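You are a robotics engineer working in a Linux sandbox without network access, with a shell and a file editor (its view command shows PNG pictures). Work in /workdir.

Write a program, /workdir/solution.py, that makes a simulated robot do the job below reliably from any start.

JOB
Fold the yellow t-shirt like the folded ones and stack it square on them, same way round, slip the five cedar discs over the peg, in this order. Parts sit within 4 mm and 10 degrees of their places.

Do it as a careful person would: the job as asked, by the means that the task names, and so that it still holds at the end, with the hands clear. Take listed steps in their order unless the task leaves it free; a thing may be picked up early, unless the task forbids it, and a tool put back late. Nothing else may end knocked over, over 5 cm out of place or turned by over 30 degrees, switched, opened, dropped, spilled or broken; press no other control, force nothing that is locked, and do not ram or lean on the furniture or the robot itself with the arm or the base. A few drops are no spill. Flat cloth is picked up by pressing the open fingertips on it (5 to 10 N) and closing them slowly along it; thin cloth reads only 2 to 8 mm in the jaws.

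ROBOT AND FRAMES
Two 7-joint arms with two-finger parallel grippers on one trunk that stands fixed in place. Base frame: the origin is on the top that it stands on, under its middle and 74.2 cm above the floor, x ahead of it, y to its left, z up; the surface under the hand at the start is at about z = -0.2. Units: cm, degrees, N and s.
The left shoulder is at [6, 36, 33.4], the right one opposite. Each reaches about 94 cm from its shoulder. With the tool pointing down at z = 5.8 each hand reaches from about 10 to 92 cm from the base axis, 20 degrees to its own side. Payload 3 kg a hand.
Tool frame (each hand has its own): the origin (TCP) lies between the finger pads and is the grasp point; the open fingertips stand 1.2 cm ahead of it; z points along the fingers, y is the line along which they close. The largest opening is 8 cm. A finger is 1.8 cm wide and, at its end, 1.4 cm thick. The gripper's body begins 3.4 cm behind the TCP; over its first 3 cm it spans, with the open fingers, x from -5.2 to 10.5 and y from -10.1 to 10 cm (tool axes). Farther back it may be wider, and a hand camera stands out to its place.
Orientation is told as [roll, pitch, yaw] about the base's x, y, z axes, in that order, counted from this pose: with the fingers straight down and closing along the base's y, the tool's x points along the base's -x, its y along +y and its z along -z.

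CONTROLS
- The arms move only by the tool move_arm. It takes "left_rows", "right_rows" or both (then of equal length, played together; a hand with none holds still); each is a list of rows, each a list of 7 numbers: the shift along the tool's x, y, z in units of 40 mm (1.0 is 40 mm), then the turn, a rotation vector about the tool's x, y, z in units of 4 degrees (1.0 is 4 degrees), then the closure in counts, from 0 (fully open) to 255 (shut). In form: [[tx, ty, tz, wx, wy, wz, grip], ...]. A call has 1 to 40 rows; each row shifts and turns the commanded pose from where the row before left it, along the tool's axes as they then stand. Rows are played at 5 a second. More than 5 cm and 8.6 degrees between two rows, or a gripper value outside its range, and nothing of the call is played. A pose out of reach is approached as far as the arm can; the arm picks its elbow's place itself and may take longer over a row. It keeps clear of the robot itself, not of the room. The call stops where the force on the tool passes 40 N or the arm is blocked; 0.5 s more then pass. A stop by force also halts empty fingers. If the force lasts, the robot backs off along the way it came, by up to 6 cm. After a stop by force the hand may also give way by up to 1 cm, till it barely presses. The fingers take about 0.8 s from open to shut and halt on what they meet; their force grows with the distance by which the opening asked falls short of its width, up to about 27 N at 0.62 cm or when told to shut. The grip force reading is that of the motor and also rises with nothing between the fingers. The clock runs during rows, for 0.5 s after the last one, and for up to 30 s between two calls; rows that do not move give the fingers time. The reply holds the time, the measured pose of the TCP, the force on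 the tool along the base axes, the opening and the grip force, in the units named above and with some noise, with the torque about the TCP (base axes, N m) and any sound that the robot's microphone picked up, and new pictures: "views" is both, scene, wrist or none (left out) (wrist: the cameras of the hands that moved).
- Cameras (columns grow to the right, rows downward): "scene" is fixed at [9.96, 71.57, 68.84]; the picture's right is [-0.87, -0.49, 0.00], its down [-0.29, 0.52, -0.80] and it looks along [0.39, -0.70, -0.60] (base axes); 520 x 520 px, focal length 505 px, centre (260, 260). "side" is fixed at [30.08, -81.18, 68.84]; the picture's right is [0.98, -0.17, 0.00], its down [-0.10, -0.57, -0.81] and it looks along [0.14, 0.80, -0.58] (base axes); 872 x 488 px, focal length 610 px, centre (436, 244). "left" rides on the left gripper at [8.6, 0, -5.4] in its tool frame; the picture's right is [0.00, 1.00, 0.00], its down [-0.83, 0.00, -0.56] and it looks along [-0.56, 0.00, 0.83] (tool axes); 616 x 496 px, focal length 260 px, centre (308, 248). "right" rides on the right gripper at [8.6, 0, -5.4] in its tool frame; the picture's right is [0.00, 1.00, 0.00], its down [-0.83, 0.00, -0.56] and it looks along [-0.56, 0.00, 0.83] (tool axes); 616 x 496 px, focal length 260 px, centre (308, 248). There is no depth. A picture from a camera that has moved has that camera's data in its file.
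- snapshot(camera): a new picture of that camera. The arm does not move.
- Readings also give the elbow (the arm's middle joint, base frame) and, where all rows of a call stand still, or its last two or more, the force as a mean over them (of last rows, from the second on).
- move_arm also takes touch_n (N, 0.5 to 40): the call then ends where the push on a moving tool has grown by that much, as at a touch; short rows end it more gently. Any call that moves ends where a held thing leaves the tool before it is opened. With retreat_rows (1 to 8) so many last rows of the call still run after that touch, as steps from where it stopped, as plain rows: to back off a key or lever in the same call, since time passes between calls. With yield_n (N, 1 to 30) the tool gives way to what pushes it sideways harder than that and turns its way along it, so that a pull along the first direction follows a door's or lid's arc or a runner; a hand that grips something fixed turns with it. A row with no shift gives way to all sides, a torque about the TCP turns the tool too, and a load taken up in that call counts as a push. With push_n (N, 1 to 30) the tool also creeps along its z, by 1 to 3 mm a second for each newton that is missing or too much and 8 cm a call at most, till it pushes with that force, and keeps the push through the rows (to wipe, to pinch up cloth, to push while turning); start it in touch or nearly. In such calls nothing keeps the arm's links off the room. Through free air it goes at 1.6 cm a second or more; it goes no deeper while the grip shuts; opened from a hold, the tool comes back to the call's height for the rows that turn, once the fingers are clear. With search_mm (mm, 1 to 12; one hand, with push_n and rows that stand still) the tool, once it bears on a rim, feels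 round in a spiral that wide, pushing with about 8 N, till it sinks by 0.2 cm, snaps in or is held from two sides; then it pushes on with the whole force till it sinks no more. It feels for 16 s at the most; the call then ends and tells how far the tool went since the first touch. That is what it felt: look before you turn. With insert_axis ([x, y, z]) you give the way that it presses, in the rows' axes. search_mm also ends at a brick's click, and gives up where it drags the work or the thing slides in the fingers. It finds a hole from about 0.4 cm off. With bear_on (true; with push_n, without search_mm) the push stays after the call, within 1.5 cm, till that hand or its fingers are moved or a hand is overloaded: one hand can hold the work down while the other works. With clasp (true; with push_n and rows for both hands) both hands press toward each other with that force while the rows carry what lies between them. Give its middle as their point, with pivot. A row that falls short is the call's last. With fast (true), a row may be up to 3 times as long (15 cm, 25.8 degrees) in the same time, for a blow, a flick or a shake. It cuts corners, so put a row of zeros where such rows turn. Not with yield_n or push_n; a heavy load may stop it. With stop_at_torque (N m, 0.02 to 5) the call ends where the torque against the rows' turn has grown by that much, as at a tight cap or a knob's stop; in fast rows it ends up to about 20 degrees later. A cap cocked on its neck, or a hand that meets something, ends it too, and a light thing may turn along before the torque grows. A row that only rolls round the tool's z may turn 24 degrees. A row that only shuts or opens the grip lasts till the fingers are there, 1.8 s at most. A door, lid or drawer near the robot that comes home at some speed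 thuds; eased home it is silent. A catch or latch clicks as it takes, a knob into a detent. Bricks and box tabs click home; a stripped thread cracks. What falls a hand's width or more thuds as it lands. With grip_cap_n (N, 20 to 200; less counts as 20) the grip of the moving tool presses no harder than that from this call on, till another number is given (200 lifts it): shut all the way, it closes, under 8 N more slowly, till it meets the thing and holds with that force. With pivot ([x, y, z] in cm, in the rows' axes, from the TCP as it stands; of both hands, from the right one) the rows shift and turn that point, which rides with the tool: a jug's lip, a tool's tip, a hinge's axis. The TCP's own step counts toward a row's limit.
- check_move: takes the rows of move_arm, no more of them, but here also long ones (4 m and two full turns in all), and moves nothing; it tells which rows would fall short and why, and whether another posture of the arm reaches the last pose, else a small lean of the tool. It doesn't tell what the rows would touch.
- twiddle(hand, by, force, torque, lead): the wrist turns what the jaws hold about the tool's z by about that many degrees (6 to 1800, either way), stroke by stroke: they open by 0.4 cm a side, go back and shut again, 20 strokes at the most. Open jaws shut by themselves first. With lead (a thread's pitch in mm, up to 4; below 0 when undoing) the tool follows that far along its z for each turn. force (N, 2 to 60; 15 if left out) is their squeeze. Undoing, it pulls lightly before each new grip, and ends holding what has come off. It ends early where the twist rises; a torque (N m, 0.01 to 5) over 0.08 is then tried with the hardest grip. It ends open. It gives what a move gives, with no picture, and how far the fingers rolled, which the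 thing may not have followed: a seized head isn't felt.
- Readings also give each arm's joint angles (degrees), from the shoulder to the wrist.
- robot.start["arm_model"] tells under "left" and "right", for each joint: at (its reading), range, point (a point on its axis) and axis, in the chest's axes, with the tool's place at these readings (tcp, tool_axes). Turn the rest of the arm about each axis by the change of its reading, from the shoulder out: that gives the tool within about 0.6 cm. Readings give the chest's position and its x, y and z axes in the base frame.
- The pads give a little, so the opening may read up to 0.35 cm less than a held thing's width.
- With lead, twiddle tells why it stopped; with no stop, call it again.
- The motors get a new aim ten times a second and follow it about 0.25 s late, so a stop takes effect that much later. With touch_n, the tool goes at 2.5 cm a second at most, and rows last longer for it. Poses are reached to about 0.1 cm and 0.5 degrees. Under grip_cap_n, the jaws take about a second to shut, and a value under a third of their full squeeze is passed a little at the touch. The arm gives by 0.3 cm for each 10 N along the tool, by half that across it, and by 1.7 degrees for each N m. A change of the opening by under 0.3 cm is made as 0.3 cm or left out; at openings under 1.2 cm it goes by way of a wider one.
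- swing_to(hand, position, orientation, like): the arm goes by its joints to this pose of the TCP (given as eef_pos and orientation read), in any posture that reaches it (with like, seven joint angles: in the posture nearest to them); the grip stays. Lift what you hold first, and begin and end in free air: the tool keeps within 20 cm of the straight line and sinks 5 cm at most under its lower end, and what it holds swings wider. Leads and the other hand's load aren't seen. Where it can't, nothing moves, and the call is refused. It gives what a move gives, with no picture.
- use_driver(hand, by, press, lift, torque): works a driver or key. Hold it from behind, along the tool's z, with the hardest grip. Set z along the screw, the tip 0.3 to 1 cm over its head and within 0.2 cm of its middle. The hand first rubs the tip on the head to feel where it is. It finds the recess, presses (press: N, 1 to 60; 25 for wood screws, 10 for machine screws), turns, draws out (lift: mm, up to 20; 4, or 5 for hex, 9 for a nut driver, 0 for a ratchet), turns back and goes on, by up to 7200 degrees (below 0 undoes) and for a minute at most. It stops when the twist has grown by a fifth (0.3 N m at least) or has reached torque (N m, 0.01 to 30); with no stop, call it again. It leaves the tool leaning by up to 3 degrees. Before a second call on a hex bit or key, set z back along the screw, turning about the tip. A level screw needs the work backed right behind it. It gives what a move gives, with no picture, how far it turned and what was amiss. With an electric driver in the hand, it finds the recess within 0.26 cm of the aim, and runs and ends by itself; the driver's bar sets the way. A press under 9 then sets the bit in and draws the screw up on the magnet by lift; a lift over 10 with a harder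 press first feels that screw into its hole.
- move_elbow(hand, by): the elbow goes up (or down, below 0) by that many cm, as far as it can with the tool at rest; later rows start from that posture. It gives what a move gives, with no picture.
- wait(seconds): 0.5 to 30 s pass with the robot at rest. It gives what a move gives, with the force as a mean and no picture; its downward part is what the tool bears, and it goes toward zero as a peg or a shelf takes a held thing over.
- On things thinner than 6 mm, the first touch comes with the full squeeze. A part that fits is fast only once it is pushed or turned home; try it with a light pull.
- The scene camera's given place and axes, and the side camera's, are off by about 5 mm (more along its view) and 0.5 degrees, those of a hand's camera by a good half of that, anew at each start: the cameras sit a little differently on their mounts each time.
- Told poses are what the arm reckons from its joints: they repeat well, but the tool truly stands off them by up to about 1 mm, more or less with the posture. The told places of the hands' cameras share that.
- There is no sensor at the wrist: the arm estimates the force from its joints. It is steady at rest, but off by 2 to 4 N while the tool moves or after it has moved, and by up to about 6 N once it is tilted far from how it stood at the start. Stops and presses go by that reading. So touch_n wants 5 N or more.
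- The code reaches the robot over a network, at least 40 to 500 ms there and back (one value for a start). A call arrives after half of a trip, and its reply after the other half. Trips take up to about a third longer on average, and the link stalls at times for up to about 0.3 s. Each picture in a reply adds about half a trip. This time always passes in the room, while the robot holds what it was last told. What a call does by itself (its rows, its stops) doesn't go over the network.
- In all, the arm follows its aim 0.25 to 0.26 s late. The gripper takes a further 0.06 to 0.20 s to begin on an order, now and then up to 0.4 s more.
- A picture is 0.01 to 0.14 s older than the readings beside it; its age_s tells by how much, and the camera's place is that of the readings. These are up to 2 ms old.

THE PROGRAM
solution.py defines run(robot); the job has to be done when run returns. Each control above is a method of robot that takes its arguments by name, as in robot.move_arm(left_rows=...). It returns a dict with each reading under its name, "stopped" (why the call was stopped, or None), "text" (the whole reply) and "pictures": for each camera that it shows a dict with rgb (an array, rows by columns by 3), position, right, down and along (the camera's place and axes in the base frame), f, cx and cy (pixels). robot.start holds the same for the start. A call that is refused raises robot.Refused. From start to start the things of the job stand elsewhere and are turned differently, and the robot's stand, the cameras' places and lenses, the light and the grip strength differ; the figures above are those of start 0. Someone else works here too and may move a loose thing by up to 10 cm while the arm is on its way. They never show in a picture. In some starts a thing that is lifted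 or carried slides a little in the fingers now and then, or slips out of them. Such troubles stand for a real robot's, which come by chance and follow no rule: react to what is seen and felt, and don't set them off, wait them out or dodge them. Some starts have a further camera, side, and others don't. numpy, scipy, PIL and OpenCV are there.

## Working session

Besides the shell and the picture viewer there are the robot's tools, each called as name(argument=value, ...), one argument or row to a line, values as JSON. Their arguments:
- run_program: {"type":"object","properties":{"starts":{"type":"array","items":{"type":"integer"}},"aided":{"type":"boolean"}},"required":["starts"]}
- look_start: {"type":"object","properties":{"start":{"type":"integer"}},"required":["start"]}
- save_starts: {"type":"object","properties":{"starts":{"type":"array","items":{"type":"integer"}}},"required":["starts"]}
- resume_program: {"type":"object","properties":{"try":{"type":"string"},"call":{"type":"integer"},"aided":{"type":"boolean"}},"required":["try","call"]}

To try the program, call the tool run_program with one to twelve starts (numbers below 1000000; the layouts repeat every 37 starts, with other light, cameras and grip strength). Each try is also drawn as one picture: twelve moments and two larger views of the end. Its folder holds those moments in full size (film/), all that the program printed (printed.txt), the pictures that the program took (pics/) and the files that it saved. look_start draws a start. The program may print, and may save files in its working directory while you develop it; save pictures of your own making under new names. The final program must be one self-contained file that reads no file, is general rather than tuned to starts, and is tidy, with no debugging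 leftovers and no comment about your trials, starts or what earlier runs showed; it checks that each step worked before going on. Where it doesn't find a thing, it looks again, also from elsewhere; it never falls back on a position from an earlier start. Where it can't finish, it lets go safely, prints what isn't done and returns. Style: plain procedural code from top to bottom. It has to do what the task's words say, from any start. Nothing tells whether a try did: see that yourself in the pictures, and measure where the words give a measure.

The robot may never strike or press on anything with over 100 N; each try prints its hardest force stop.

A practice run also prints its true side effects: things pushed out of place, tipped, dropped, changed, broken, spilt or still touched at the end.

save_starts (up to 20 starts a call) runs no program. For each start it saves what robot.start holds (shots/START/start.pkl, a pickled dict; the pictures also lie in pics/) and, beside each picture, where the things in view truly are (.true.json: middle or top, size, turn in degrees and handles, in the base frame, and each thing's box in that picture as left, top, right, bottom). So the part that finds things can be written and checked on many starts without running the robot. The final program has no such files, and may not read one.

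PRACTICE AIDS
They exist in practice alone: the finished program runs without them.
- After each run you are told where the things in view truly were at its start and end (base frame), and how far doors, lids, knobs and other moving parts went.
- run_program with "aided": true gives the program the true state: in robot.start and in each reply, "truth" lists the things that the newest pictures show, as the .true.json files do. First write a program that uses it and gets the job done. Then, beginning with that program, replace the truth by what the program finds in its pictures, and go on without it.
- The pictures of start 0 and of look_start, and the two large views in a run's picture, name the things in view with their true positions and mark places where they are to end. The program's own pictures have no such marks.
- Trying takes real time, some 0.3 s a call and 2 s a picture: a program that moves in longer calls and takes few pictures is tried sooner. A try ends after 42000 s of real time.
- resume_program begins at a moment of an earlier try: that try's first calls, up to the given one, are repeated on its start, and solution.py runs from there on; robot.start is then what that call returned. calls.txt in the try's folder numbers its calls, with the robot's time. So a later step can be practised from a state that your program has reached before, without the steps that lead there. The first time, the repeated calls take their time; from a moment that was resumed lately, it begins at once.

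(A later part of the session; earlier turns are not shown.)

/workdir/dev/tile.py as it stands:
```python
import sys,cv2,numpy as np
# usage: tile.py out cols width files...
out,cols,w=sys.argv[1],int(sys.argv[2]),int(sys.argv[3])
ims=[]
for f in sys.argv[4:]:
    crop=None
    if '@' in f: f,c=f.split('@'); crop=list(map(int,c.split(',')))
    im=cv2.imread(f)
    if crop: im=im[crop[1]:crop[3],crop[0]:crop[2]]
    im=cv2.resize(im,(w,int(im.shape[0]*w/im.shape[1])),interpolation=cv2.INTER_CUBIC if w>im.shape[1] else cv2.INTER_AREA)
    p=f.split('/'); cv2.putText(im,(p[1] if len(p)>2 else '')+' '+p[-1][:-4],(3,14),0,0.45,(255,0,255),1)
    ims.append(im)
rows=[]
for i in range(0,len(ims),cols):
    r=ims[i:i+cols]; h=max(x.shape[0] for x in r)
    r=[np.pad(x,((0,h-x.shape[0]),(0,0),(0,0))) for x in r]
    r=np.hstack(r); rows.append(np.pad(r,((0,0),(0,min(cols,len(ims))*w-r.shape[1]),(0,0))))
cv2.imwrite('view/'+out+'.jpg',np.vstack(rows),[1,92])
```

```bash
cd /workdir; grep remark runs/006_start{7,18,33}/log.txt | cut -c1-600; sed -e "s/\['stopped.*//" runs/006_start0/log.txt | grep -v "^near.* 20 \|^near 2[82]" | cut -c1-330 | head -130
```

```text
runs/006_start7/log.txt:   remark: ["stopped in row 3 (left hand): the force on the tool changed by as much as was asked; the commanded pose now lies on the row's line, as far along as the tool got"] 
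runs/006_start18/log.txt:   remark: ["stopped in row 3 (left hand): the force on the tool changed by as much as was asked; the commanded pose now lies on the row's line, as far along as the tool got"] 
runs/006_start33/log.txt:   remark: ["stopped in row 2 (right hand): the force on the tool changed by as much as was asked; the commanded pose now lies on the row's line, as far along as the tool got"] 
near 32 0 0 every row is in reach
near 32 0 90 every row is in reach
near 32 0 170 every row is in reach
near 32 40 0 every row is in reach
near 32 40 90 every row is in reach
near 32 40 170 every row is in reach
near 25 0 0 every row is in reach
near 25 0 90 every row is in reach
near 25 0 170 every row is in reach
near 25 40 0 every row is in reach
near 25 40 90 every row is in reach
near 25 40 170 every row is in reach
near 19 0 0 right hand would fall short: row 2 (row 2: the arm would meet the robot's body; short by 2.4 cm and 0.0 degrees; no clear posture reaches the last pose from here; it does with the tool turned by [0.0, 15.0, 0.0] degrees about the base axes)
near 19 0 90 right hand would fall short: row 2 (row 2: the arm would meet the robot's body; short by 1.8 cm and 0.0 degrees; no clear posture reaches the last pose from here; it does with the tool turned by [0.0, 15.0, 0.0] degrees about the base axes)
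near 19 0 170 right hand would fall short: row 2 (row 2: joint 4, 7 at its end (1 is at the shoulder); short by 7.9 cm and 0.0 degrees; another posture of the arm reaches the last pose)
near 19 40 0 every row is in reach
near 19 40 90 every row is in reach
near 19 40 170 every row is in reach
near 16 0 0 right hand would fall short: row 2 (row 2: the arm would meet the robot's body; short by 5.7 cm and 0.0 degrees; no clear posture reaches the last pose from here)
near 16 0 90 right hand would fall short: row 2 (row 2: the arm would meet the robot's body; short by 5.2 cm and 0.0 degrees; no clear posture reaches the last pose from here)
near 16 0 170 right hand would fall short: row 2 (row 2: joint 4, 7 at its end (1 is at the shoulder); short by 11.6 cm and 0.0 degrees; another posture of the arm reaches the last pose)
near 16 40 0 every row is in reach
near 16 40 90 every row is in reach
near 16 40 170 every row is in reach
pair 45 -20 0 -90 every row is in reach
pair 45 -20 0 0 every row is in reach
pair 45 -20 0 90 every row is in reach
pair 45 -20 15 -90 every row is in reach
pair 45 -20 15 0 every row is in reach
pair 45 -20 15 90 left hand would fall short: row 9 (row 9: the arm would meet the other arm; short by 1.9 cm and 0.0 degrees; another posture of the arm reaches the last pose)
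pair 45 -20 30 -90 every row is in reach
pair 45 -20 30 0 every row is in reach
pair 45 -20 30 90 every row is in reach
pair 45 -20 45 -90 every row is in reach
pair 45 -20 45 0 every row is in reach
pair 45 -20 45 90 every row is in reach
pair 45 10 0 -90 every row is in reach
pair 45 10 0 0 every row is in reach
pair 45 10 0 90 left hand would fall short: row 7, 8 (row 7: the arm would meet the other arm; short by 1.0 cm and 0.0 degrees; another posture of the arm reaches the last pose)
right hand would fall short: row 7, 8 (row 7: the arm would meet the other arm; short by 1.9 cm and 0.0 degrees; another posture of the arm reaches the last pose)
pair 45 10 15 -90 every row is in reach
pair 45 10 15 0 every row is in reach
pair 45 10 15 90 every row is in reach
pair 45 10 30 -90 every row is in reach
pair 45 10 30 0 every row is in reach
pair 45 10 30 90 every row is in reach
pair 45 10 45 -90 every row is in reach
pair 45 10 45 0 every row is in reach
pair 45 10 45 90 every row is in reach
disc right (7, -15) 0 right hand would fall short: row 3, 4 (row 3: joint 4 at its end (1 is at the shoulder); short by 14.7 cm and 0.0 degrees; another posture of the arm reaches the last pose)
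disc right (7, -15) 60 right hand would fall short: row 3, 4 (row 3: joint 4 at its end (1 is at the shoulder); short by 14.7 cm and 0.0 degrees; another posture of the arm reaches the last pose)
disc right (7, -15) 90 right hand would fall short: row 3, 4 (row 3: joint 4 at its end (1 is at the shoulder); short by 14.7 cm and 0.0 degrees; no clear posture reaches the last pose from here; it does with the tool turned by [-11.0, -11.0, 0.0] degrees about the base axes)
disc right (7, -15) 120 right hand would fall short: row 3, 4 (row 3: joint 4 at its end (1 is at the shoulder); short by 14.7 cm and 0.0 degrees; another posture of the arm reaches the last pose)
disc right (7, -15) 179 right hand would fall short: row 3, 4 (row 3: joint 4 at its end (1 is at the shoulder); short by 14.7 cm and 0.0 degrees; another posture of the arm reaches the last pose)
disc right (7, -15) -120 right hand would fall short: row 3, 4 (row 3: joint 2, 7 at its end (1 is at the shoulder); short by 16.8 cm and 0.0 degrees; another posture of the arm reaches the last pose)
disc right (7, -15) -90 right hand would fall short: row 3, 4 (row 3: joint 4 at its end (1 is at the shoulder); short by 14.7 cm and 0.0 degrees; another posture of the arm reaches the last pose)
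disc right (7, -15) -60 right hand would fall short: row 3, 4 (row 3: joint 4 at its end (1 is at the shoulder); short by 14.7 cm and 0.0 degrees; another posture of the arm reaches the last pose)
disc right (8, -9) 0 right hand would fall short: row 4 (row 4: the arm would meet the robot's body; short by 3.8 cm and 0.0 degrees; another posture of the arm reaches the last pose)
disc right (8, -9) 60 right hand would fall short: row 4 (row 4: the arm would meet the robot's body; short by 4.1 cm and 0.0 degrees; no clear posture reaches the last pose from here; it does with the tool turned by [7.0, 13.0, 0.0] degrees about the base axes)
disc right (8, -9) 90 right hand would fall short: row 4 (row 4: the arm would meet the robot's body; short by 3.8 cm and 0.0 degrees; another posture of the arm reaches the last pose)
disc right (8, -9) 120 right hand would fall short: row 4 (row 4: the arm would meet the robot's body; short by 3.6 cm and 0.0 degrees; another posture of the arm reaches the last pose)
disc right (8, -9) 179 right hand would fall short: row 4 (row 4: the arm would meet the robot's body; short by 4.0 cm and 0.0 degrees; another posture of the arm reaches the last pose)
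disc right (8, -9) -120 right hand would fall short: row 3, 4 (row 3: the arm would meet the robot's body; short by 19.7 cm and 0.0 degrees; no clear posture reaches the last pose from here; it does with the tool turned by [7.0, 13.0, 0.0] degrees about the base axes)
disc right (8, -9) -90 right hand would fall short: row 3, 4 (row 3: joint 7 at its end (1 is at the shoulder); short by 2.5 cm and 0.0 degrees; another posture of the arm reaches the last pose)
disc right (8, -9) -60 right hand would fall short: row 4 (row 4: the arm would meet the robot's body; short by 4.1 cm and 0.0 degrees; no clear posture reaches the last pose from here; it does with the tool turned by [4.0, 14.0, 0.0] degrees about the base axes)
disc right (11, -3) 0 right hand would fall short: row 4 (row 4: the arm would meet the robot's body; short by 4.4 cm and 0.0 degrees; no clear posture reaches the last pose from here; it does with the tool turned by [0.0, 15.0, 0.0] degrees about the base axes)
disc right (11, -3) 60 right hand would fall short: row 4 (row 4: the arm would meet the robot's body; short by 5.0 cm and 0.0 degrees; no clear posture reaches the last pose from here; it does with the tool turned by [-8.0, 29.0, 0.0] degrees about the base axes)
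disc right (11, -3) 90 right hand would fall short: row 4 (row 4: the arm would meet the robot's body; short by 5.3 cm and 0.0 degrees; no clear posture reaches the last pose from here; it does with the tool turned by [0.0, 30.0, 0.0] degrees about the base axes)
disc right (11, -3) 120 every row is in reach
disc right (11, -3) 179 every row is in reach
disc right (11, -3) -120 right hand would fall short: row 2, 3, 4 (row 2: the arm would meet the robot's body; short by 3.0 cm and 0.0 degrees; no clear posture reaches the last pose from here; it does with the tool turned by [15.0, 26.0, 0.0] degrees about the base axes)
disc right (11, -3) -90 right hand would fall short: row 3, 4 (row 3: the arm would meet the robot's body; short by 4.3 cm and 0.0 degrees; no clear posture reaches the last pose from here; it does with the tool turned by [0.0, 30.0, 0.0] degrees about the base axes)
disc right (11, -3) -60 right hand would fall short: row 4 (row 4: the arm would meet the robot's body; short by 6.1 cm and 0.0 degrees; another posture of the arm reaches the last pose)
disc left (8, 7) 0 left hand would fall short: row 4 (row 4: the arm would meet the robot's body; short by 3.1 cm and 0.0 degrees; another posture of the arm reaches the last pose)
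disc left (8, 7) 60 left hand would fall short: row 4 (row 4: the arm would meet the robot's body; short by 3.6 cm and 0.0 degrees; no clear posture reaches the last pose from here; it does with the tool turned by [-4.0, 14.0, 0.0] degrees about the base axes)
disc left (8, 7) 90 left hand would fall short: row 3, 4 (row 3: the arm would meet the robot's body; short by 4.6 cm and 0.0 degrees; another posture of the arm reaches the last pose)
disc left (8, 7) 120 left hand would fall short: row 3, 4 (row 3: the arm would meet the robot's body; short by 25.6 cm and 0.0 degrees; no clear posture reaches the last pose from here)
disc left (8, 7) 179 left hand would fall short: row 1, 2, 3, 4 (row 1: the arm would meet the robot's body; short by 2.5 cm and 26.0 degrees; another posture of the arm reaches the last pose)
disc left (8, 7) -120 left hand would fall short: row 4 (row 4: the arm would meet the robot's body; short by 3.1 cm and 0.0 degrees; another posture of the arm reaches the last pose)
disc left (8, 7) -90 left hand would fall short: row 4 (row 4: the arm would meet the robot's body; short by 4.0 cm and 0.0 degrees; another posture of the arm reaches the last pose)
disc left (8, 7) -60 left hand would fall short: row 3, 4 (row 3: the arm would meet the robot's body; short by 0.9 cm and 0.0 degrees; no clear posture reaches the last pose from here)
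disc left (8, 20) 0 left hand would fall short: row 3, 4 (row 3: joint 4 at its end (1 is at the shoulder); short by 18.9 cm and 0.0 degrees; no clear posture reaches the last pose from here)
disc left (8, 20) 60 left hand would fall short: row 3, 4 (row 3: joint 4 at its end (1 is at the shoulder); short by 18.9 cm and 0.0 degrees; no clear posture reaches the last pose from here; it does with the tool turned by [7.0, 13.0, 0.0] degrees about the base axes)
disc left (8, 20) 90 left hand would fall short: row 3, 4 (row 3: joint 4 at its end (1 is at the shoulder); short by 18.9 cm and 0.0 degrees; another posture of the arm reaches the last pose)
disc left (8, 20) 120 left hand would fall short: row 3, 4 (row 3: joint 4 at its end (1 is at the shoulder); short by 18.9 cm and 0.0 degrees; another posture of the arm reaches the last pose)
disc left (8, 20) 179 left hand would fall short: row 2, 3, 4 (row 2: joint 2, 7 at its end (1 is at the shoulder); short by 21.3 cm and 0.0 degrees; no clear posture reaches the last pose from here)
disc left (8, 20) -120 left hand would fall short: row 3, 4 (row 3: joint 4 at its end (1 is at the shoulder); short by 18.9 cm and 0.0 degrees; no clear posture reaches the last pose from here; it does with the tool turned by [14.0, 4.0, 0.0] degrees about the base axes)
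disc left (8, 20) -90 left hand would fall short: row 3, 4 (row 3: joint 2, 4 at its end (1 is at the shoulder); short by 18.4 cm and 0.0 degrees; no clear posture reaches the last pose from here)
disc left (8, 20) -60 left hand would fall short: row 3, 4 (row 3: joint 4 at its end (1 is at the shoulder); short by 18.9 cm and 0.0 degrees; no clear posture reaches the last pose from here; it does with the tool turned by [26.0, 15.0, 0.0] degrees about the base axes)
disc right (8, 20) 0 right hand would fall short: row 3, 4 (row 3: the arm would meet the robot's body; short by 7.9 cm and 0.0 degrees; no clear posture reaches the last pose from here)
disc right (8, 20) 60 right hand would fall short: row 3, 4 (row 3: the arm would meet the robot's body; short by 8.0 cm and 0.0 degrees; no clear posture reaches the last pose from here; it does with the tool turned by [7.0, 13.0, 0.0] degrees about the base axes)
disc right (8, 20) 90 right hand would fall short: row 3, 4 (row 3: the arm would meet the other arm; short by 6.0 cm and 0.0 degrees; another posture of the arm reaches the last pose)
disc right (8, 20) 120 right hand would fall short: row 3, 4 (row 3: the arm would meet the other arm; short by 6.0 cm and 0.0 degrees; another posture of the arm reaches the last pose)
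disc right (8, 20) 179 right hand would fall short: row 3, 4 (row 3: the arm would meet the robot's body; short by 7.7 cm and 0.0 degrees; no clear posture reaches the last pose from here)
disc right (8, 20) -120 right hand would fall short: row 1, 2, 3, 4 (row 1: the arm would meet the robot's body; short by 1.2 cm and 4.0 degrees; no clear posture reaches the last pose from here; it does with the tool turned by [14.0, 4.0, 0.0] degrees about the base axes)
disc right (8, 20) -90 right hand would fall short: row 2, 3, 4 (row 2: the arm would meet the robot's body; short by 1.0 cm and 0.0 degrees; no clear posture reaches the last pose from here)
disc right (8, 20) -60 right hand would fall short: row 3, 4 (row 3: the arm would meet the other arm; short by 14.6 cm and 0.0 degrees; no clear posture reaches the last pose from here; it does with the tool turned by [26.0, 15.0, 0.0] degrees about the base axes)
disc left (12, 21.6) 0 left hand would fall short: row 3, 4 (row 3: joint 4 at its end (1 is at the shoulder); short by 16.0 cm and 0.0 degrees; no clear posture reaches the last pose from here)
disc left (12, 21.6) 60 left hand would fall short: row 3, 4 (row 3: joint 4 at its end (1 is at the shoulder); short by 16.1 cm and 0.0 degrees; no clear posture reaches the last pose from here; it does with the tool turned by [29.0, 8.0, 0.0] degrees about the base axes)
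disc left (12, 21.6) 90 left hand would fall short: row 3, 4 (row 3: joint 4 at its end (1 is at the shoulder); short by 16.0 cm and 0.0 degrees; no clear posture reaches the last pose from here; it does with the tool turned by [0.0, 15.0, 0.0] degrees about the base axes)
disc left (12, 21.6) 120 left hand would fall short: row 3, 4 (row 3: joint 4 at its end (1 is at the shoulder); short by 16.1 cm and 0.0 degrees; no clear posture reaches the last pose from here; it does with the tool turned by [8.0, -13.0, 0.0] degrees about the base axes)
disc left (12, 21.6) 179 left hand would fall short: row 2, 3, 4 (row 2: joint 2, 7 at its end (1 is at the shoulder); short by 19.6 cm and 0.0 degrees; no clear posture reaches the last pose from here)
disc left (12, 21.6) -120 left hand would fall short: row 3, 4 (row 3: joint 4 at its end (1 is at the shoulder); short by 16.1 cm and 0.0 degrees; no clear posture reaches the last pose from here)
disc left (12, 21.6) -90 left hand would fall short: row 3, 4 (row 3: joint 4 at its end (1 is at the shoulder); short by 16.0 cm and 0.0 degrees; no clear posture reaches the last pose from here)
disc left (12, 21.6) -60 left hand would fall short: row 3, 4 (row 3: joint 4 at its end (1 is at the shoulder); short by 16.1 cm and 0.0 degrees; no clear posture reaches the last pose from here)
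```

```bash
cd /workdir
cat > dev/lib1.py <<'E'
import time, os, builtins, pickle
import numpy as np
import cv2
from scipy.spatial.transform import Rotation

START = int(os.getcwd().split("start")[-1].split("_")[0]) if "_start" in os.getcwd() else -1
VAR = START // 37
HANDS = ("left", "right")
DOWN = np.diag([-1.0, 1.0, -1.0])
SHOULDER = {"left": np.array([6.0, 36.0]), "right": np.array([6.0, -36.0])}
MID_YAW = {"left": -45.0, "right": 45.0}
S = {"gap": {}, "n": 0}


def print(*a):
    with open("log.txt", "a") as f:
        builtins.print(*a, file=f)


def unit(deg):
    return np.array([np.cos(np.radians(deg)), np.sin(np.radians(deg))])


def heading(v):
    return np.degrees(np.arctan2(v[1], v[0]))


def wrap(deg, span=360.0):
    return (deg + span / 2) % span - span / 2


def place(hand, xy, z, yaw, lean=(0, 0), span=360.0):
    mid = heading(np.asarray(xy)[:2] - SHOULDER[hand]) + MID_YAW[hand]
    return np.array([xy[0], xy[1], z, mid + wrap(yaw - mid, span), lean[0], lean[1]], float)


def axes(q):
    return (Rotation.from_rotvec([-q[5], q[4], 0], degrees=True) * Rotation.from_euler("z", q[3], degrees=True)).as_matrix() @ DOWN


def measured(hand):
    r = S["last"]
    return np.array(r[hand + "_eef_pos"], float), Rotation.from_euler("xyz", r[hand + "_orientation"], degrees=True).as_matrix() @ DOWN


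def pose(hand):
    p, R = measured(hand)
    up = -R[:, 2]
    lean = unit(heading(up)) * np.degrees(np.arccos(np.clip(up[2], -1, 1)))
    flat = Rotation.from_rotvec([lean[1], -lean[0], 0], degrees=True).as_matrix() @ R
    return place(hand, p, p[2], heading(-flat[:, 0]), lean)


def rows_through(hand, path, gaps):
    p, R = measured(hand)
    rows = []
    for q, g in zip(path, gaps):
        Q = axes(q)
        w = Rotation.from_matrix(R.T @ Q).as_rotvec(degrees=True)
        rows.append([*map(float, R.T @ (q[:3] - p) / 4), *map(float, w / 4), float(np.clip(255 * (1 - g / 8), 0, 255))])
        p, R = q[:3], Q
    return rows


def note(r):
    S["last"] = r
    extra = r["text"].split("chest axes:")[-1].split("\n")[1:]
    if extra or r["stopped"]:
        print("   remark:", extra, r["stopped"] if not extra else "")
    return r


def go(ways, speed=22.0, turn=40.0, gap=None, **kw):
    ways = {h: np.vstack([pose(h), np.atleast_2d(w)]) for h, w in ways.items()}
    if gap is not None:
        for h in ways:
            S["gap"][h] = gap[h] if isinstance(gap, dict) else gap
    cost = np.max([np.maximum(np.linalg.norm(np.diff(w[:, :3], axis=0), axis=1) / speed, np.linalg.norm(np.diff(w[:, 3:], axis=0), axis=1) / turn) for w in ways.values()], axis=0)
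    at = np.r_[0, np.cumsum(cost * 5 + 1e-6)]
    ticks = np.linspace(0, at[-1], int(np.ceil(at[-1])) + 1)[1:]
    rows = {h: rows_through(h, np.stack([np.interp(ticks, at, c) for c in w.T], 1), [S["gap"][h]] * len(ticks)) for h, w in ways.items()}
    for i in range(0, len(ticks), 40):
        r = note(S["robot"].move_arm(**{h + "_rows": v[i:i + 40] for h, v in rows.items()}, **kw))
        if r["stopped"]:
            return False
    miss = max(np.linalg.norm(pose(h)[:3] - w[-1, :3]) for h, w in ways.items())
    if miss > 1:
        print("   SHORT by %.1f" % miss, {h: (np.round(w[-1], 1).tolist(), np.round(pose(h), 1).tolist(), r[h + "_joint angles"]) for h, w in ways.items()}, [l for l in r["text"].split("\n") if "row" in l])
    return miss < 1


def grip(hands, gaps, **kw):
    rows = [[0, 0, 0, 0, 0, 0, float(255 * (1 - g / 8))] for g in np.atleast_1d(gaps)]
    for h in hands:
        S["gap"][h] = float(np.atleast_1d(gaps)[-1])
    return note(S["robot"].move_arm(**{h + "_rows": rows for h in hands}, **kw))


def snap(cam):
    r = S["robot"].snapshot(camera=cam)
    for t in r.get("truth", []):
        S["truth"][t["name"]] = t
    return r["pictures"][cam]


def eye_pose(hand, eye, z, yaw, tilt=0.0):
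    q = place(hand, eye, z, yaw, unit(yaw) * (34.2 - tilt))
    q[:3] -= axes(q) @ np.array([8.6, 0, -5.4])
    return q


def up(q, dz):
    return q + np.array([0, 0, dz, 0, 0, 0])


def show(tag):
    r = S["last"]
    print(tag, "t=%.1f wall=%.0f" % (r["time"], time.time() - S["t0"]), *["%s %s F%s gap %.2f/%.0f |" % (h[0], np.round(pose(h), 1).tolist(), r[h + "_ft_force"], r[h + "_finger_gap"], r[h + "_finger_force"]) for h in HANDS])


def begin(robot):
    S.update(truth={t["name"]: t for t in robot.start.get("truth", [])}, robot=robot, last=robot.start, t0=time.time())
    for h in HANDS:
        S["gap"][h] = 0 if robot.start[h + "_finger_force"] > 8 else robot.start[h + "_finger_gap"]


def project(pic, P):
    d = np.asarray(P, float) - pic["position"]
    z = np.maximum(d @ pic["along"], 1e-3)
    return np.stack([pic["cx"] + pic["f"] * (d @ pic["right"]) / z, pic["cy"] + pic["f"] * (d @ pic["down"]) / z], -1)


def T(x, y):
    return S["o"] + np.multiply.outer(x, unit(S["ty"])) + np.multiply.outer(y, unit(S["ty"] + 90))


def inT(p):
    d = np.asarray(p)[..., :2] - S["o"]
    return np.stack([d @ unit(S["ty"]), d @ unit(S["ty"] + 90)], -1)


def keys():
    t = S["truth"]["yellow t-shirt"]
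    return np.array(t["own_corners"] + [t["neck"]])


def setup(robot):
    begin(robot)
    wb = S["truth"]["washing board"]
    S.update(z0=wb["foot_top_z"][0], ty=wb["yaw"] - 90, o=np.array(wb["centre"][:2]))


def ortho(tag, pic, z=0.4):
    X, Y = np.meshgrid(30 - (np.arange(520) + .5) / 8, 15 - (np.arange(760) + .5) / 8, indexing="ij")
    uv = project(pic, np.dstack([T(X, Y), X * 0 + S["z0"] + z])).astype("f") - .5
    im = cv2.remap(pic["rgb"], uv[..., 0], uv[..., 1], cv2.INTER_CUBIC)[:, :, ::-1].copy()
    for k, p in enumerate(inT(keys())):
        cv2.circle(im, (int((15 - p[1]) * 8), int((30 - p[0]) * 8)), 2, (255, 0, 0), -1)
        cv2.putText(im, "HhSsN"[k], (int((15 - p[1]) * 8) + 3, int((30 - p[0]) * 8)), 0, .45, (255, 0, 0), 1)
    S["n"] += 1
    cv2.imwrite("o%02d_%s.png" % (S["n"], tag), im)
    t = S["truth"]["yellow t-shirt"]
    pickle.dump((pic, t, S["z0"]), open("o%02d_%s.pkl" % (S["n"], tag), "wb"))
    print("  ", tag, "open", t["lies_open"], "top %.1f" % (t["top_z"] - S["z0"]), np.round(inT(keys()), 1).tolist())


def top(tag, at=(0, -42), h=48, z=0.4):
    ql, qr = pose("left"), pose("right")
    go({"left": [up(ql, max(0, 16 - ql[2])), place("left", T(0, 25), 35, S["ty"] - 60)], "right": [up(qr, max(0, 12 - qr[2])), eye_pose("right", T(*at), h, S["ty"], 5)]}, gap=8, speed=45, turn=100, fast=True)
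    pic = snap("right")
    ortho(tag, pic, z)
    return pic


def pair(a, b, z, lean=20):
    d = heading(np.asarray(a)[:2] - np.asarray(b)[:2])
    return {"left": place("left", a, S["z0"] + z, d + 180, lean * unit(d)), "right": place("right", b, S["z0"] + z, d, -lean * unit(d))}


def chain(*steps):
    return {h: [s[h] for s in steps] for h in steps[0]}


def pinch(qs, opening=3.0, push=7, high=12):
    go({h: up(q, high) for h, q in qs.items()}, gap=opening, speed=45, turn=100, fast=True)
    go(qs)
    grip(qs, [opening] * 2 + list(np.linspace(opening, 0, 5)[1:]) + [0], push_n=push)
    show("pinch")


def release(hands, opening=3.0):
    grip(hands, [opening])
    ways = {}
    for h in hands:
        q = pose(h)
        ways[h] = [q + np.r_[-8 * axes(q)[:, 2], 0, 0, 0]]
    go(ways)


def first_lay():
    K = keys()
    A, B = K[2, :2], K[3, :2]
    u = unit(heading(B - A))
    qs = pair(B - .5 * u, A + .2 * u, 1.9)
    go({"left": up(qs["left"], 20) + np.r_[15 * u, 0, 0, 0, 0], "right": up(qs["right"], 20)}, speed=45, turn=100, fast=True)
    pinch(qs, 3.4)
    go(chain({h: up(q, 10) for h, q in qs.items()}, pair(T(12, -22), T(12, -62), 40)))
    go(pair(T(12, -12), T(12, -72), 40), touch_n=5)
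    w = np.linalg.norm(pose("left")[:2] - pose("right")[:2]) / 2 - .5
    go(chain(*[pair(T(x, -42 + w), T(x, -42 - w), z) for x, z in [(17, 30), (-12, 3)]]))
    release(HANDS)
    top("first")
E
cat > dev/e4.py <<'E'

def run(robot):
    setup(robot)
    first_lay()
    K = keys()
    a, b = K[0, :2], K[1, :2]
    u = unit(heading(a - b)); n = unit(heading(a - b) + 90)
    ins = [1.2, 1.2, 1.2, 4.5][VAR]
    a, b = a - ins * u + 0.8 * n, b + ins * u + 0.8 * n
    w = np.linalg.norm(a - b) / 2
    pinch(pair(a, b, 1.8), 3.0)
    P = lambda x, z: pair(T(x, -42 + w), T(x, -42 - w), z)
    go(chain(P(4, 14), P(-12, 46)))
    show("hang"); snap("scene"); snap("side"); print(keys().tolist())
    if VAR == 1:
        go(chain(P(-22, 40), P(18, 3)), speed=60, fast=True)
    elif VAR == 2:
        go(chain(P(12, 44), P(-20, 44), P(-20, 30), P(0, 8), P(18, 3)), speed=72, fast=True)
    else:
        go(chain(P(-22, 40), P(18, 3)))
    show("laid")
    release(HANDS)
    top("second")
    K = keys()
    hem = (K[0, :2] + K[1, :2]) / 2
    u = unit(heading(K[0] - K[1])); n = unit(heading(K[0] - K[1]) + 90)
    a, b = K[3, :2], K[2, :2]
    c = hem + 27 * n
    a, b = a + unit(heading(c - a)) * .8, b + unit(heading(c - b)) * .8
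    pinch(pair(a, b, 2.0), 3.0)
    go(chain(pair(a, b, 5), pair(c + 22 * u, c - 22 * u, 4)))
    go(pair(c + 32 * u, c - 32 * u, 2.5), touch_n=5)
    show("stretched")
    release(HANDS)
    top("third")
E
cat dev/lib1.py dev/e4.py > solution.py
```

```text
(no output)
```

run_program(
  starts=[25,62,99,136],
  aided=true,
)

```text
start 25: the program ran to its end; ended at 79 s after 31 calls; force stops 0; side effects: none; picture: runs/007_start25/film.png
truly, at the start (base frame, cm): yellow t-shirt middle [52.3, -33.7, 2.5], its own corners (two of the hem, then the upper outer ends) [[49.7, -35.9, 0.3], [52.4, -35.6, -0.4], [60.8, -39.7, -0.5], [46.3, -25.3, -0.4]], the middle of its top edge [55.8, -30.6, -0.4], 21% lying open; cedar disc middle [21.9, -1.6, 1.0], turned 113.0 degrees; cedar disc middle [22.9, 5.2, 1.0], turned 92.0 degrees; cedar disc middle [22.6, 11.8, 1.0], turned 92.0 degrees; cedar disc middle [19.1, 18.1, 0.9], turned -18.0 degrees; cedar disc middle [22.1, 25.0, 1.0], turned 92.0 degrees; folded green t-shirt middle [50.0, 17.9, 3.3], turned 93.0 degrees; folded blue t-shirt middle [50.0, 18.7, 1.2], turned 91.0 degrees; washing board middle [45.9, 18.2, 4.2], turned 92.0 degrees; orange towel middle [55.7, 45.5, 1.9], its own corners [[55.7, 53.5, -0.1], [46.0, 43.2, 0.9], [64.9, 40.8, -0.3], [52.1, 51.4, 4.8]], 24% lying open
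truly, at the end (base frame, cm): yellow t-shirt middle [46.9, -18.7, -0.1], its own corners (two of the hem, then the upper outer ends) [[70.5, -8.6, -2.6], [61.5, -33.5, -0.4], [33.8, -40.0, 0.1], [39.3, 4.6, 2.6]], the middle of its top edge [29.4, -14.5, -0.2], 87% lying open; cedar disc middle [21.9, -1.6, 1.0], turned 113.0 degrees; cedar disc middle [22.9, 5.2, 1.0], turned 92.0 degrees; cedar disc middle [22.6, 11.8, 1.0], turned 92.0 degrees; cedar disc middle [19.1, 18.1, 0.9], turned -18.0 degrees; cedar disc middle [22.1, 25.0, 1.0], turned 92.0 degrees; orange towel middle [55.7, 45.5, 1.9], its own corners [[55.7, 53.5, -0.1], [46.0, 43.2, 0.9], [64.9, 40.8, -0.3], [52.1, 51.4, 4.8]], 24% lying open; folded green t-shirt middle [50.8, 18.8, 3.3], turned 91.0 degrees; folded blue t-shirt middle [50.7, 19.6, 1.2], turned 89.0 degrees; washing board middle [45.9, 18.2, 4.2], turned 92.0 degrees

start 62: the program ran to its end; ended at 81 s after 31 calls; force stops 0; side effects: none; picture: runs/007_start62/film.png
truly, at the start (base frame, cm): yellow t-shirt middle [52.3, -33.7, 3.0], its own corners (two of the hem, then the upper outer ends) [[49.7, -35.9, 0.8], [52.4, -35.6, 0.1], [60.8, -39.7, 0.1], [46.3, -25.3, 0.1]], the middle of its top edge [55.8, -30.5, 0.1], 21% lying open; cedar disc middle [21.9, -1.6, 1.6], turned 113.0 degrees; cedar disc middle [22.8, 5.2, 1.6], turned 92.0 degrees; cedar disc middle [22.6, 11.8, 1.6], turned 92.0 degrees; cedar disc middle [19.1, 18.1, 1.4], turned -18.0 degrees; cedar disc middle [22.1, 25.0, 1.6], turned 92.0 degrees; folded green t-shirt middle [50.0, 17.9, 3.9], turned 93.0 degrees; folded blue t-shirt middle [50.0, 18.7, 1.8], turned 91.0 degrees; washing board middle [45.9, 18.2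, 4.8], turned 92.0 degrees; orange towel middle [55.7, 45.5, 2.5], its own corners [[55.7, 53.5, 0.5], [46.0, 43.2, 1.4], [64.9, 40.8, 0.3], [52.1, 51.4, 5.3]], 24% lying open
truly, at the end (base frame, cm): yellow t-shirt middle [47.1, -24.2, 0.7], its own corners (two of the hem, then the upper outer ends) [[65.9, -7.3, 0.2], [67.2, -38.8, 1.2], [41.2, -48.9, 1.5], [39.5, -0.1, 1.3]], the middle of its top edge [34.4, -24.2, 0.1], 74% lying open; cedar disc middle [21.9, -1.6, 1.6], turned 113.0 degrees; cedar disc middle [22.8, 5.2, 1.6], turned 92.0 degrees; cedar disc middle [22.6, 11.8, 1.6], turned 92.0 degrees; cedar disc middle [19.1, 18.1, 1.4], turned -18.0 degrees; cedar disc middle [22.1, 25.0, 1.6], turned 92.0 degrees; orange towel middle [55.7, 45.5, 2.5], its own corners [[55.7, 53.5, 0.5], [46.0, 43.2, 1.4], [64.9, 40.8, 0.3], [52.1, 51.4, 5.3]], 24% lying open; folded green t-shirt middle [50.0, 18.0, 3.9], turned 93.0 degrees; folded blue t-shirt middle [50.1, 18.8, 1.8], turned 90.0 degrees; washing board middle [45.9, 18.2, 4.8], turned 92.0 degrees

start 99: the program ran to its end; ended at 72 s after 31 calls; force stops 1, the hardest at 50 N; side effects: none; picture: runs/007_start99/film.png
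truly, at the start (base frame, cm): yellow t-shirt middle [52.3, -33.7, 2.5], its own corners (two of the hem, then the upper outer ends) [[49.7, -35.9, 0.3], [52.4, -35.6, -0.4], [60.8, -39.7, -0.5], [46.3, -25.3, -0.4]], the middle of its top edge [55.8, -30.5, -0.4], 21% lying open; cedar disc middle [21.9, -1.6, 1.0], turned 113.0 degrees; cedar disc middle [22.8, 5.2, 1.0], turned 92.0 degrees; cedar disc middle [22.6, 11.8, 1.0], turned 92.0 degrees; cedar disc middle [19.1, 18.1, 0.9], turned -18.0 degrees; cedar disc middle [22.1, 25.0, 1.0], turned 92.0 degrees; folded green t-shirt middle [50.0, 17.9, 3.4], turned 93.0 degrees; folded blue t-shirt middle [50.0, 18.7, 1.2], turned 91.0 degrees; washing board middle [45.9, 18.2, 4.2], turned 92.0 degrees; orange towel middle [55.7, 45.5, 1.9], its own corners [[55.7, 53.5, -0.1], [46.0, 43.2, 0.9], [64.9, 40.8, -0.3], [52.1, 51.4, 4.8]], 24% lying open
truly, at the end (base frame, cm): yellow t-shirt middle [50.4, -29.7, 1.2], its own corners (two of the hem, then the upper outer ends) [[53.9, -22.7, 0.4], [37.4, -23.0, 0.4], [29.7, -33.3, -0.3], [50.0, -25.3, 4.6]], the middle of its top edge [50.3, -32.5, -0.4], 32% lying open; cedar disc middle [21.9, -1.6, 1.0], turned 113.0 degrees; cedar disc middle [22.8, 5.2, 1.0], turned 92.0 degrees; cedar disc middle [22.6, 11.8, 1.0], turned 92.0 degrees; cedar disc middle [19.1, 18.1, 0.9], turned -18.0 degrees; cedar disc middle [22.1, 25.0, 1.0], turned 92.0 degrees; folded green t-shirt middle [49.9, 17.7, 3.4], turned 88.0 degrees; folded blue t-shirt middle [50.0, 18.3, 1.2], turned 89.0 degrees; washing board middle [45.9, 18.2, 4.2], turned 92.0 degrees; cedar board middle [22.6, 11.8, -0.2], turned 92.0 degrees

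start 136: the program ran to its end; ended at 63 s after 31 calls; force stops 0; side effects: none; picture: runs/007_start136/film.png
truly, at the start (base frame, cm): yellow t-shirt middle [52.3, -33.7, 2.1], its own corners (two of the hem, then the upper outer ends) [[49.7, -35.9, -0.1], [52.4, -35.6, -0.8], [60.8, -39.7, -0.8], [46.3, -25.3, -0.8]], the middle of its top edge [55.8, -30.6, -0.8], 21% lying open; cedar disc middle [21.9, -1.6, 0.7], turned 113.0 degrees; cedar disc middle [22.9, 5.2, 0.7], turned 92.0 degrees; cedar disc middle [22.6, 11.8, 0.7], turned 92.0 degrees; cedar disc middle [19.1, 18.1, 0.5], turned -18.0 degrees; cedar disc middle [22.1, 25.0, 0.7], turned 92.0 degrees; folded green t-shirt middle [50.0, 17.9, 3.0], turned 93.0 degrees; folded blue t-shirt middle [50.0, 18.7, 0.9], turned 91.0 degrees; washing board middle [45.9, 18.2, 3.9], turned 92.0 degrees; orange towel middle [55.7, 45.5, 1.5], its own corners [[55.7, 53.5, -0.5], [46.0, 43.2, 0.5], [64.9, 40.8, -0.7], [52.1, 51.4, 4.4]], 24% lying open; cedar board middle [22.6, 11.8, -0.5], turned 92.0 degrees
truly, at the end (base frame, cm): yellow t-shirt middle [47.8, -18.4, -0.4], its own corners (two of the hem, then the upper outer ends) [[71.1, -10.1, -4.1], [63.1, -36.7, -0.8], [34.9, -37.8, -0.8], [41.2, 5.0, 1.4]], the middle of its top edge [38.7, -14.6, 0.3], 77% lying open; cedar disc middle [21.9, -1.6, 0.7], turned 113.0 degrees; cedar disc middle [22.9, 5.2, 0.7], turned 92.0 degrees; cedar disc middle [22.6, 11.8, 0.7], turned 92.0 degrees; cedar disc middle [19.1, 18.1, 0.5], turned -18.0 degrees; cedar disc middle [22.1, 25.0, 0.7], turned 92.0 degrees; orange towel middle [55.7, 45.5, 1.5], its own corners [[55.7, 53.5, -0.5], [46.0, 43.2, 0.5], [64.9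, 40.8, -0.7], [52.1, 51.4, 4.4]], 24% lying open; folded green t-shirt middle [50.1, 18.0, 3.0], turned 93.0 degrees; folded blue t-shirt middle [50.1, 18.8, 0.9], turned 91.0 degrees; washing board middle [45.9, 18.2, 3.9], turned 92.0 degrees
```

```bash
cd /workdir; cat runs/007_start25/log.txt | cut -c1-300; grep -h "SHORT\|remark" runs/007_start{62,99,136}/log.txt | grep -v "as was asked" | cut -c1-500; python3 dev/tile.py a 3 620 $(for s in 25 62 99 136; do ls runs/007_start$s/o*.png; done)
```

```text
pinch t=12.6 wall=92 l [47.0, -26.2, 1.1, -45.0, -14.0, 14.4] F[-0.1, -1.9, 7.6] gap 0.26/12 | r [60.6, -39.6, 1.3, 135.2, 14.1, -13.9] F[0.7, -1.4, 7.0] gap 0.46/22 |
   remark: ["stopped in row 2 (left hand): the force on the tool changed by as much as was asked; the commanded pose now lies on the row's line, as far along as the tool got"] 
   first open 0.61 top 3.7 [[13.1, -36.1], [5.1, -61.4], [-10.6, -66.6], [-13.1, -21.4], [-1.4, -42.9]]
pinch t=41.7 wall=270 l [59.2, -18.7, 1.1, -105.6, 5.1, 19.3] F[-0.7, -1.0, 6.5] gap 0.26/28 | r [52.8, -41.6, 1.1, 74.0, -5.6, -19.1] F[-2.3, -0.4, 6.8] gap 0.30/20 |
hang t=45.6 wall=306 l [35.0, -12.1, 45.0, -88.2, -0.4, 20.2] F[0.5, -0.4, -0.9] gap 0.26/28 | r [35.8, -36.4, 45.1, 92.2, 0.8, -20.2] F[-0.3, 0.0, 1.0] gap 0.30/20 |
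[[35.0, -10.5, 44.4], [37.5, -36.6, 39.9], [38.9, -42.4, 12.1], [33.6, -8.9, 9.7], [35.6, -28.5, 5.4]]
laid t=50.2 wall=351 l [64.8, -10.8, 2.4, -87.8, -0.8, 19.9] F[0.4, -1.0, -1.2] gap 0.26/28 | r [65.8, -35.4, 2.5, 92.0, 0.9, -19.8] F[-0.1, 0.4, 0.5] gap 0.30/19 |
   second open 0.84 top 3.5 [[19.4, -28.0], [15.7, -54.6], [-6.9, -64.7], [-15.5, -29.5], [-18.1, -45.9]]
pinch t=70.1 wall=471 l [32.1, -12.5, 1.2, -74.3, -5.6, 19.0] F[1.5, 0.1, 7.5] gap 0.66/3 | r [41.1, -45.8, 1.0, 105.6, 5.2, -19.3] F[-0.2, 1.1, 5.0] gap 0.26/19 |
   remark: ["stopped in row 1 (left hand): the force on the tool changed by as much as was asked; the commanded pose now lies on the row's line, as far along as the tool got"] 
stretched t=73.5 wall=500 l [40.4, 3.6, 2.9, -96.1, 2.1, 19.7] F[1.4, -2.6, 0.4] gap 0.26/28 | r [35.6, -42.8, 3.0, 84.2, -2.0, -19.7] F[-0.6, -0.1, 0.2] gap 0.26/19 |
   third open 0.87 top 3.2 [[23.6, -27.6], [13.8, -52.2], [-14.1, -57.7], [-7.1, -13.4], [-17.6, -32.1]]
   remark: ['stops so far: 1, the hardest at 50 N', 'stopped in row 3 (left hand): the force on the tool passed its limit at 50 N (the readings are from after the stop); the commanded pose is now the measured one'] 
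   remark: ['stops so far: 1, the hardest at 50 N'] 
   remark: ['stops so far: 1, the hardest at 50 N'] 
   remark: ['stops so far: 1, the hardest at 50 N'] 
   remark: ['stops so far: 1, the hardest at 50 N'] 
   remark: ['stops so far: 1, the hardest at 50 N'] 
   remark: ['stops so far: 1, the hardest at 50 N'] 
   remark: ['stops so far: 1, the hardest at 50 N'] 
   SHORT by 8.9 {'left': ([49.9, -24.5, 13.4, -157.9, 18.5, 7.5], [49.4, -16.1, 16.1, -145.2, 16.5, 6.5], [5.6, 52.6, 53.6, 88.8, -26.1, 63.4, -83.8]), 'right': ([30.0, -32.6, 13.4, 22.1, -18.5, -7.5], [34.5, -30.6, 18.9, 17.9, -8.3, -5.6], [-42.1, -70.7, 68.1, 173.6, 76.2, 70.0, -57.0])} ['right hand out of reach, approached as far as the arm can: row 7 (row 7: joint 4 at its end (1 is at the shoulder); short by 2.9 cm and 4.0 degrees)']
   remark: ['stops so far: 1, the hardest at 50 N'] 
   SHORT by 18.0 {'left': ([49.9, -24.5, 1.4, -157.9, 18.5, 7.5], [49.5, -17.7, 13.2, -147.7, 16.6, 6.7], [8.9, 56.9, 51.8, 85.3, -27.9, 62.3, -85.9]), 'right': ([30.0, -32.6, 1.4, 22.1, -18.5, -7.5], [34.5, -30.6, 18.7, 17.9, -8.3, -5.6], [-43.1, -72.6, 69.6, 173.6, 77.8, 71.9, -57.7])} ['right hand out of reach, approached as far as the arm can: row 1 (row 1: joint 4 at its end (1 is at the shoulder); short by 3.5 cm and 2.0 degrees)']
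   remark: ['stops so far: 1, the hardest at 50 N'] 
   remark: ['stops so far: 1, the hardest at 50 N'] 
   SHORT by 39.1 {'left': ([67.2, 4.5, 3.4, -179.0, 20.0, 0.4], [49.2, -19.9, 9.3, -150.7, 17.3, 7.0], [13.2, 62.5, 49.7, 80.0, -29.4, 61.2, -88.6]), 'right': ([23.2, 3.7, 3.4, 1.0, -20.0, -0.4], [34.6, -30.6, 18.2, 17.9, -8.3, -5.6], [-43.4, -71.7, 70.8, 173.6, 79.0, 71.0, -58.0])} ['right hand out of reach, approached as far as the arm can: row 1 (row 1: joint 4 at its end (1 is at the shoulder); short by 4.3 cm and 3.0 degrees)']
   remark: ['stops so far: 1, the hardest at 50 N'] 
   SHORT by 43.3 {'left': ([77.2, 4.7, 1.9, -179.0, 20.0, 0.4], [52.0, -17.4, 8.6, -153.4, 17.5, 6.3], [11.2, 63.6, 49.2, 78.2, -29.7, 63.2, -94.2]), 'right': ([13.2, 3.6, 1.9, 1.0, -20.0, -0.4], [34.6, -30.4, 18.1, 17.9, -8.3, -5.7], [-43.9, -73.7, 71.7, 173.5, 80.0, 72.9, -58.1])} ["right hand out of reach, approached as far as the arm can: row 1 (row 1: the arm would meet the robot's body; short by 4.2 cm and 2.0 degrees)"]
   remark: ['stops so far: 1, the hardest at 50 N'] 
   remark: ['stops so far: 1, the hardest at 50 N'] 
   SHORT by 7.3 {'left': ([54.4, -16.6, 16.1, -153.8, 17.6, 6.2], [53.2, -17.0, 12.3, -153.9, 17.6, 6.2], [10.4, 61.2, 50.6, 76.6, -28.4, 67.3, -95.4]), 'right': ([33.4, -31.2, 26.0, 17.9, -8.6, -5.7], [34.4, -30.6, 18.8, 17.9, -8.6, -5.7], [-43.6, -75.9, 70.3, 173.8, 79.1, 74.9, -57.9])} ["right hand out of reach, approached as far as the arm can: row 1 (row 1: the arm would meet the robot's body; short by 3.2 cm and 0.0 degrees)"]
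   remark: ['stops so far: 1, the hardest at 50 N'] 
   SHORT by 58.9 {'left': ([45.0, 43.2, 35.0, -58.0, 0.0, 0.0], [52.5, -12.6, 17.4, -146.4, 16.3, 5.9], [2.1, 50.7, 53.3, 88.7, -24.9, 65.9, -88.8]), 'right': ([52.2, -23.6, 39.1, 2.0, 29.2, 1.0], [34.4, -30.6, 18.8, 18.0, -8.5, -5.8], [-43.6, -75.8, 70.4, 173.8, 79.1, 74.9, -58.0])} ["right hand out of reach, approached as far as the arm can: row 1 (row 1: the arm would meet the robot's body; short by 2.1 cm and 3.0 degrees)"]
```

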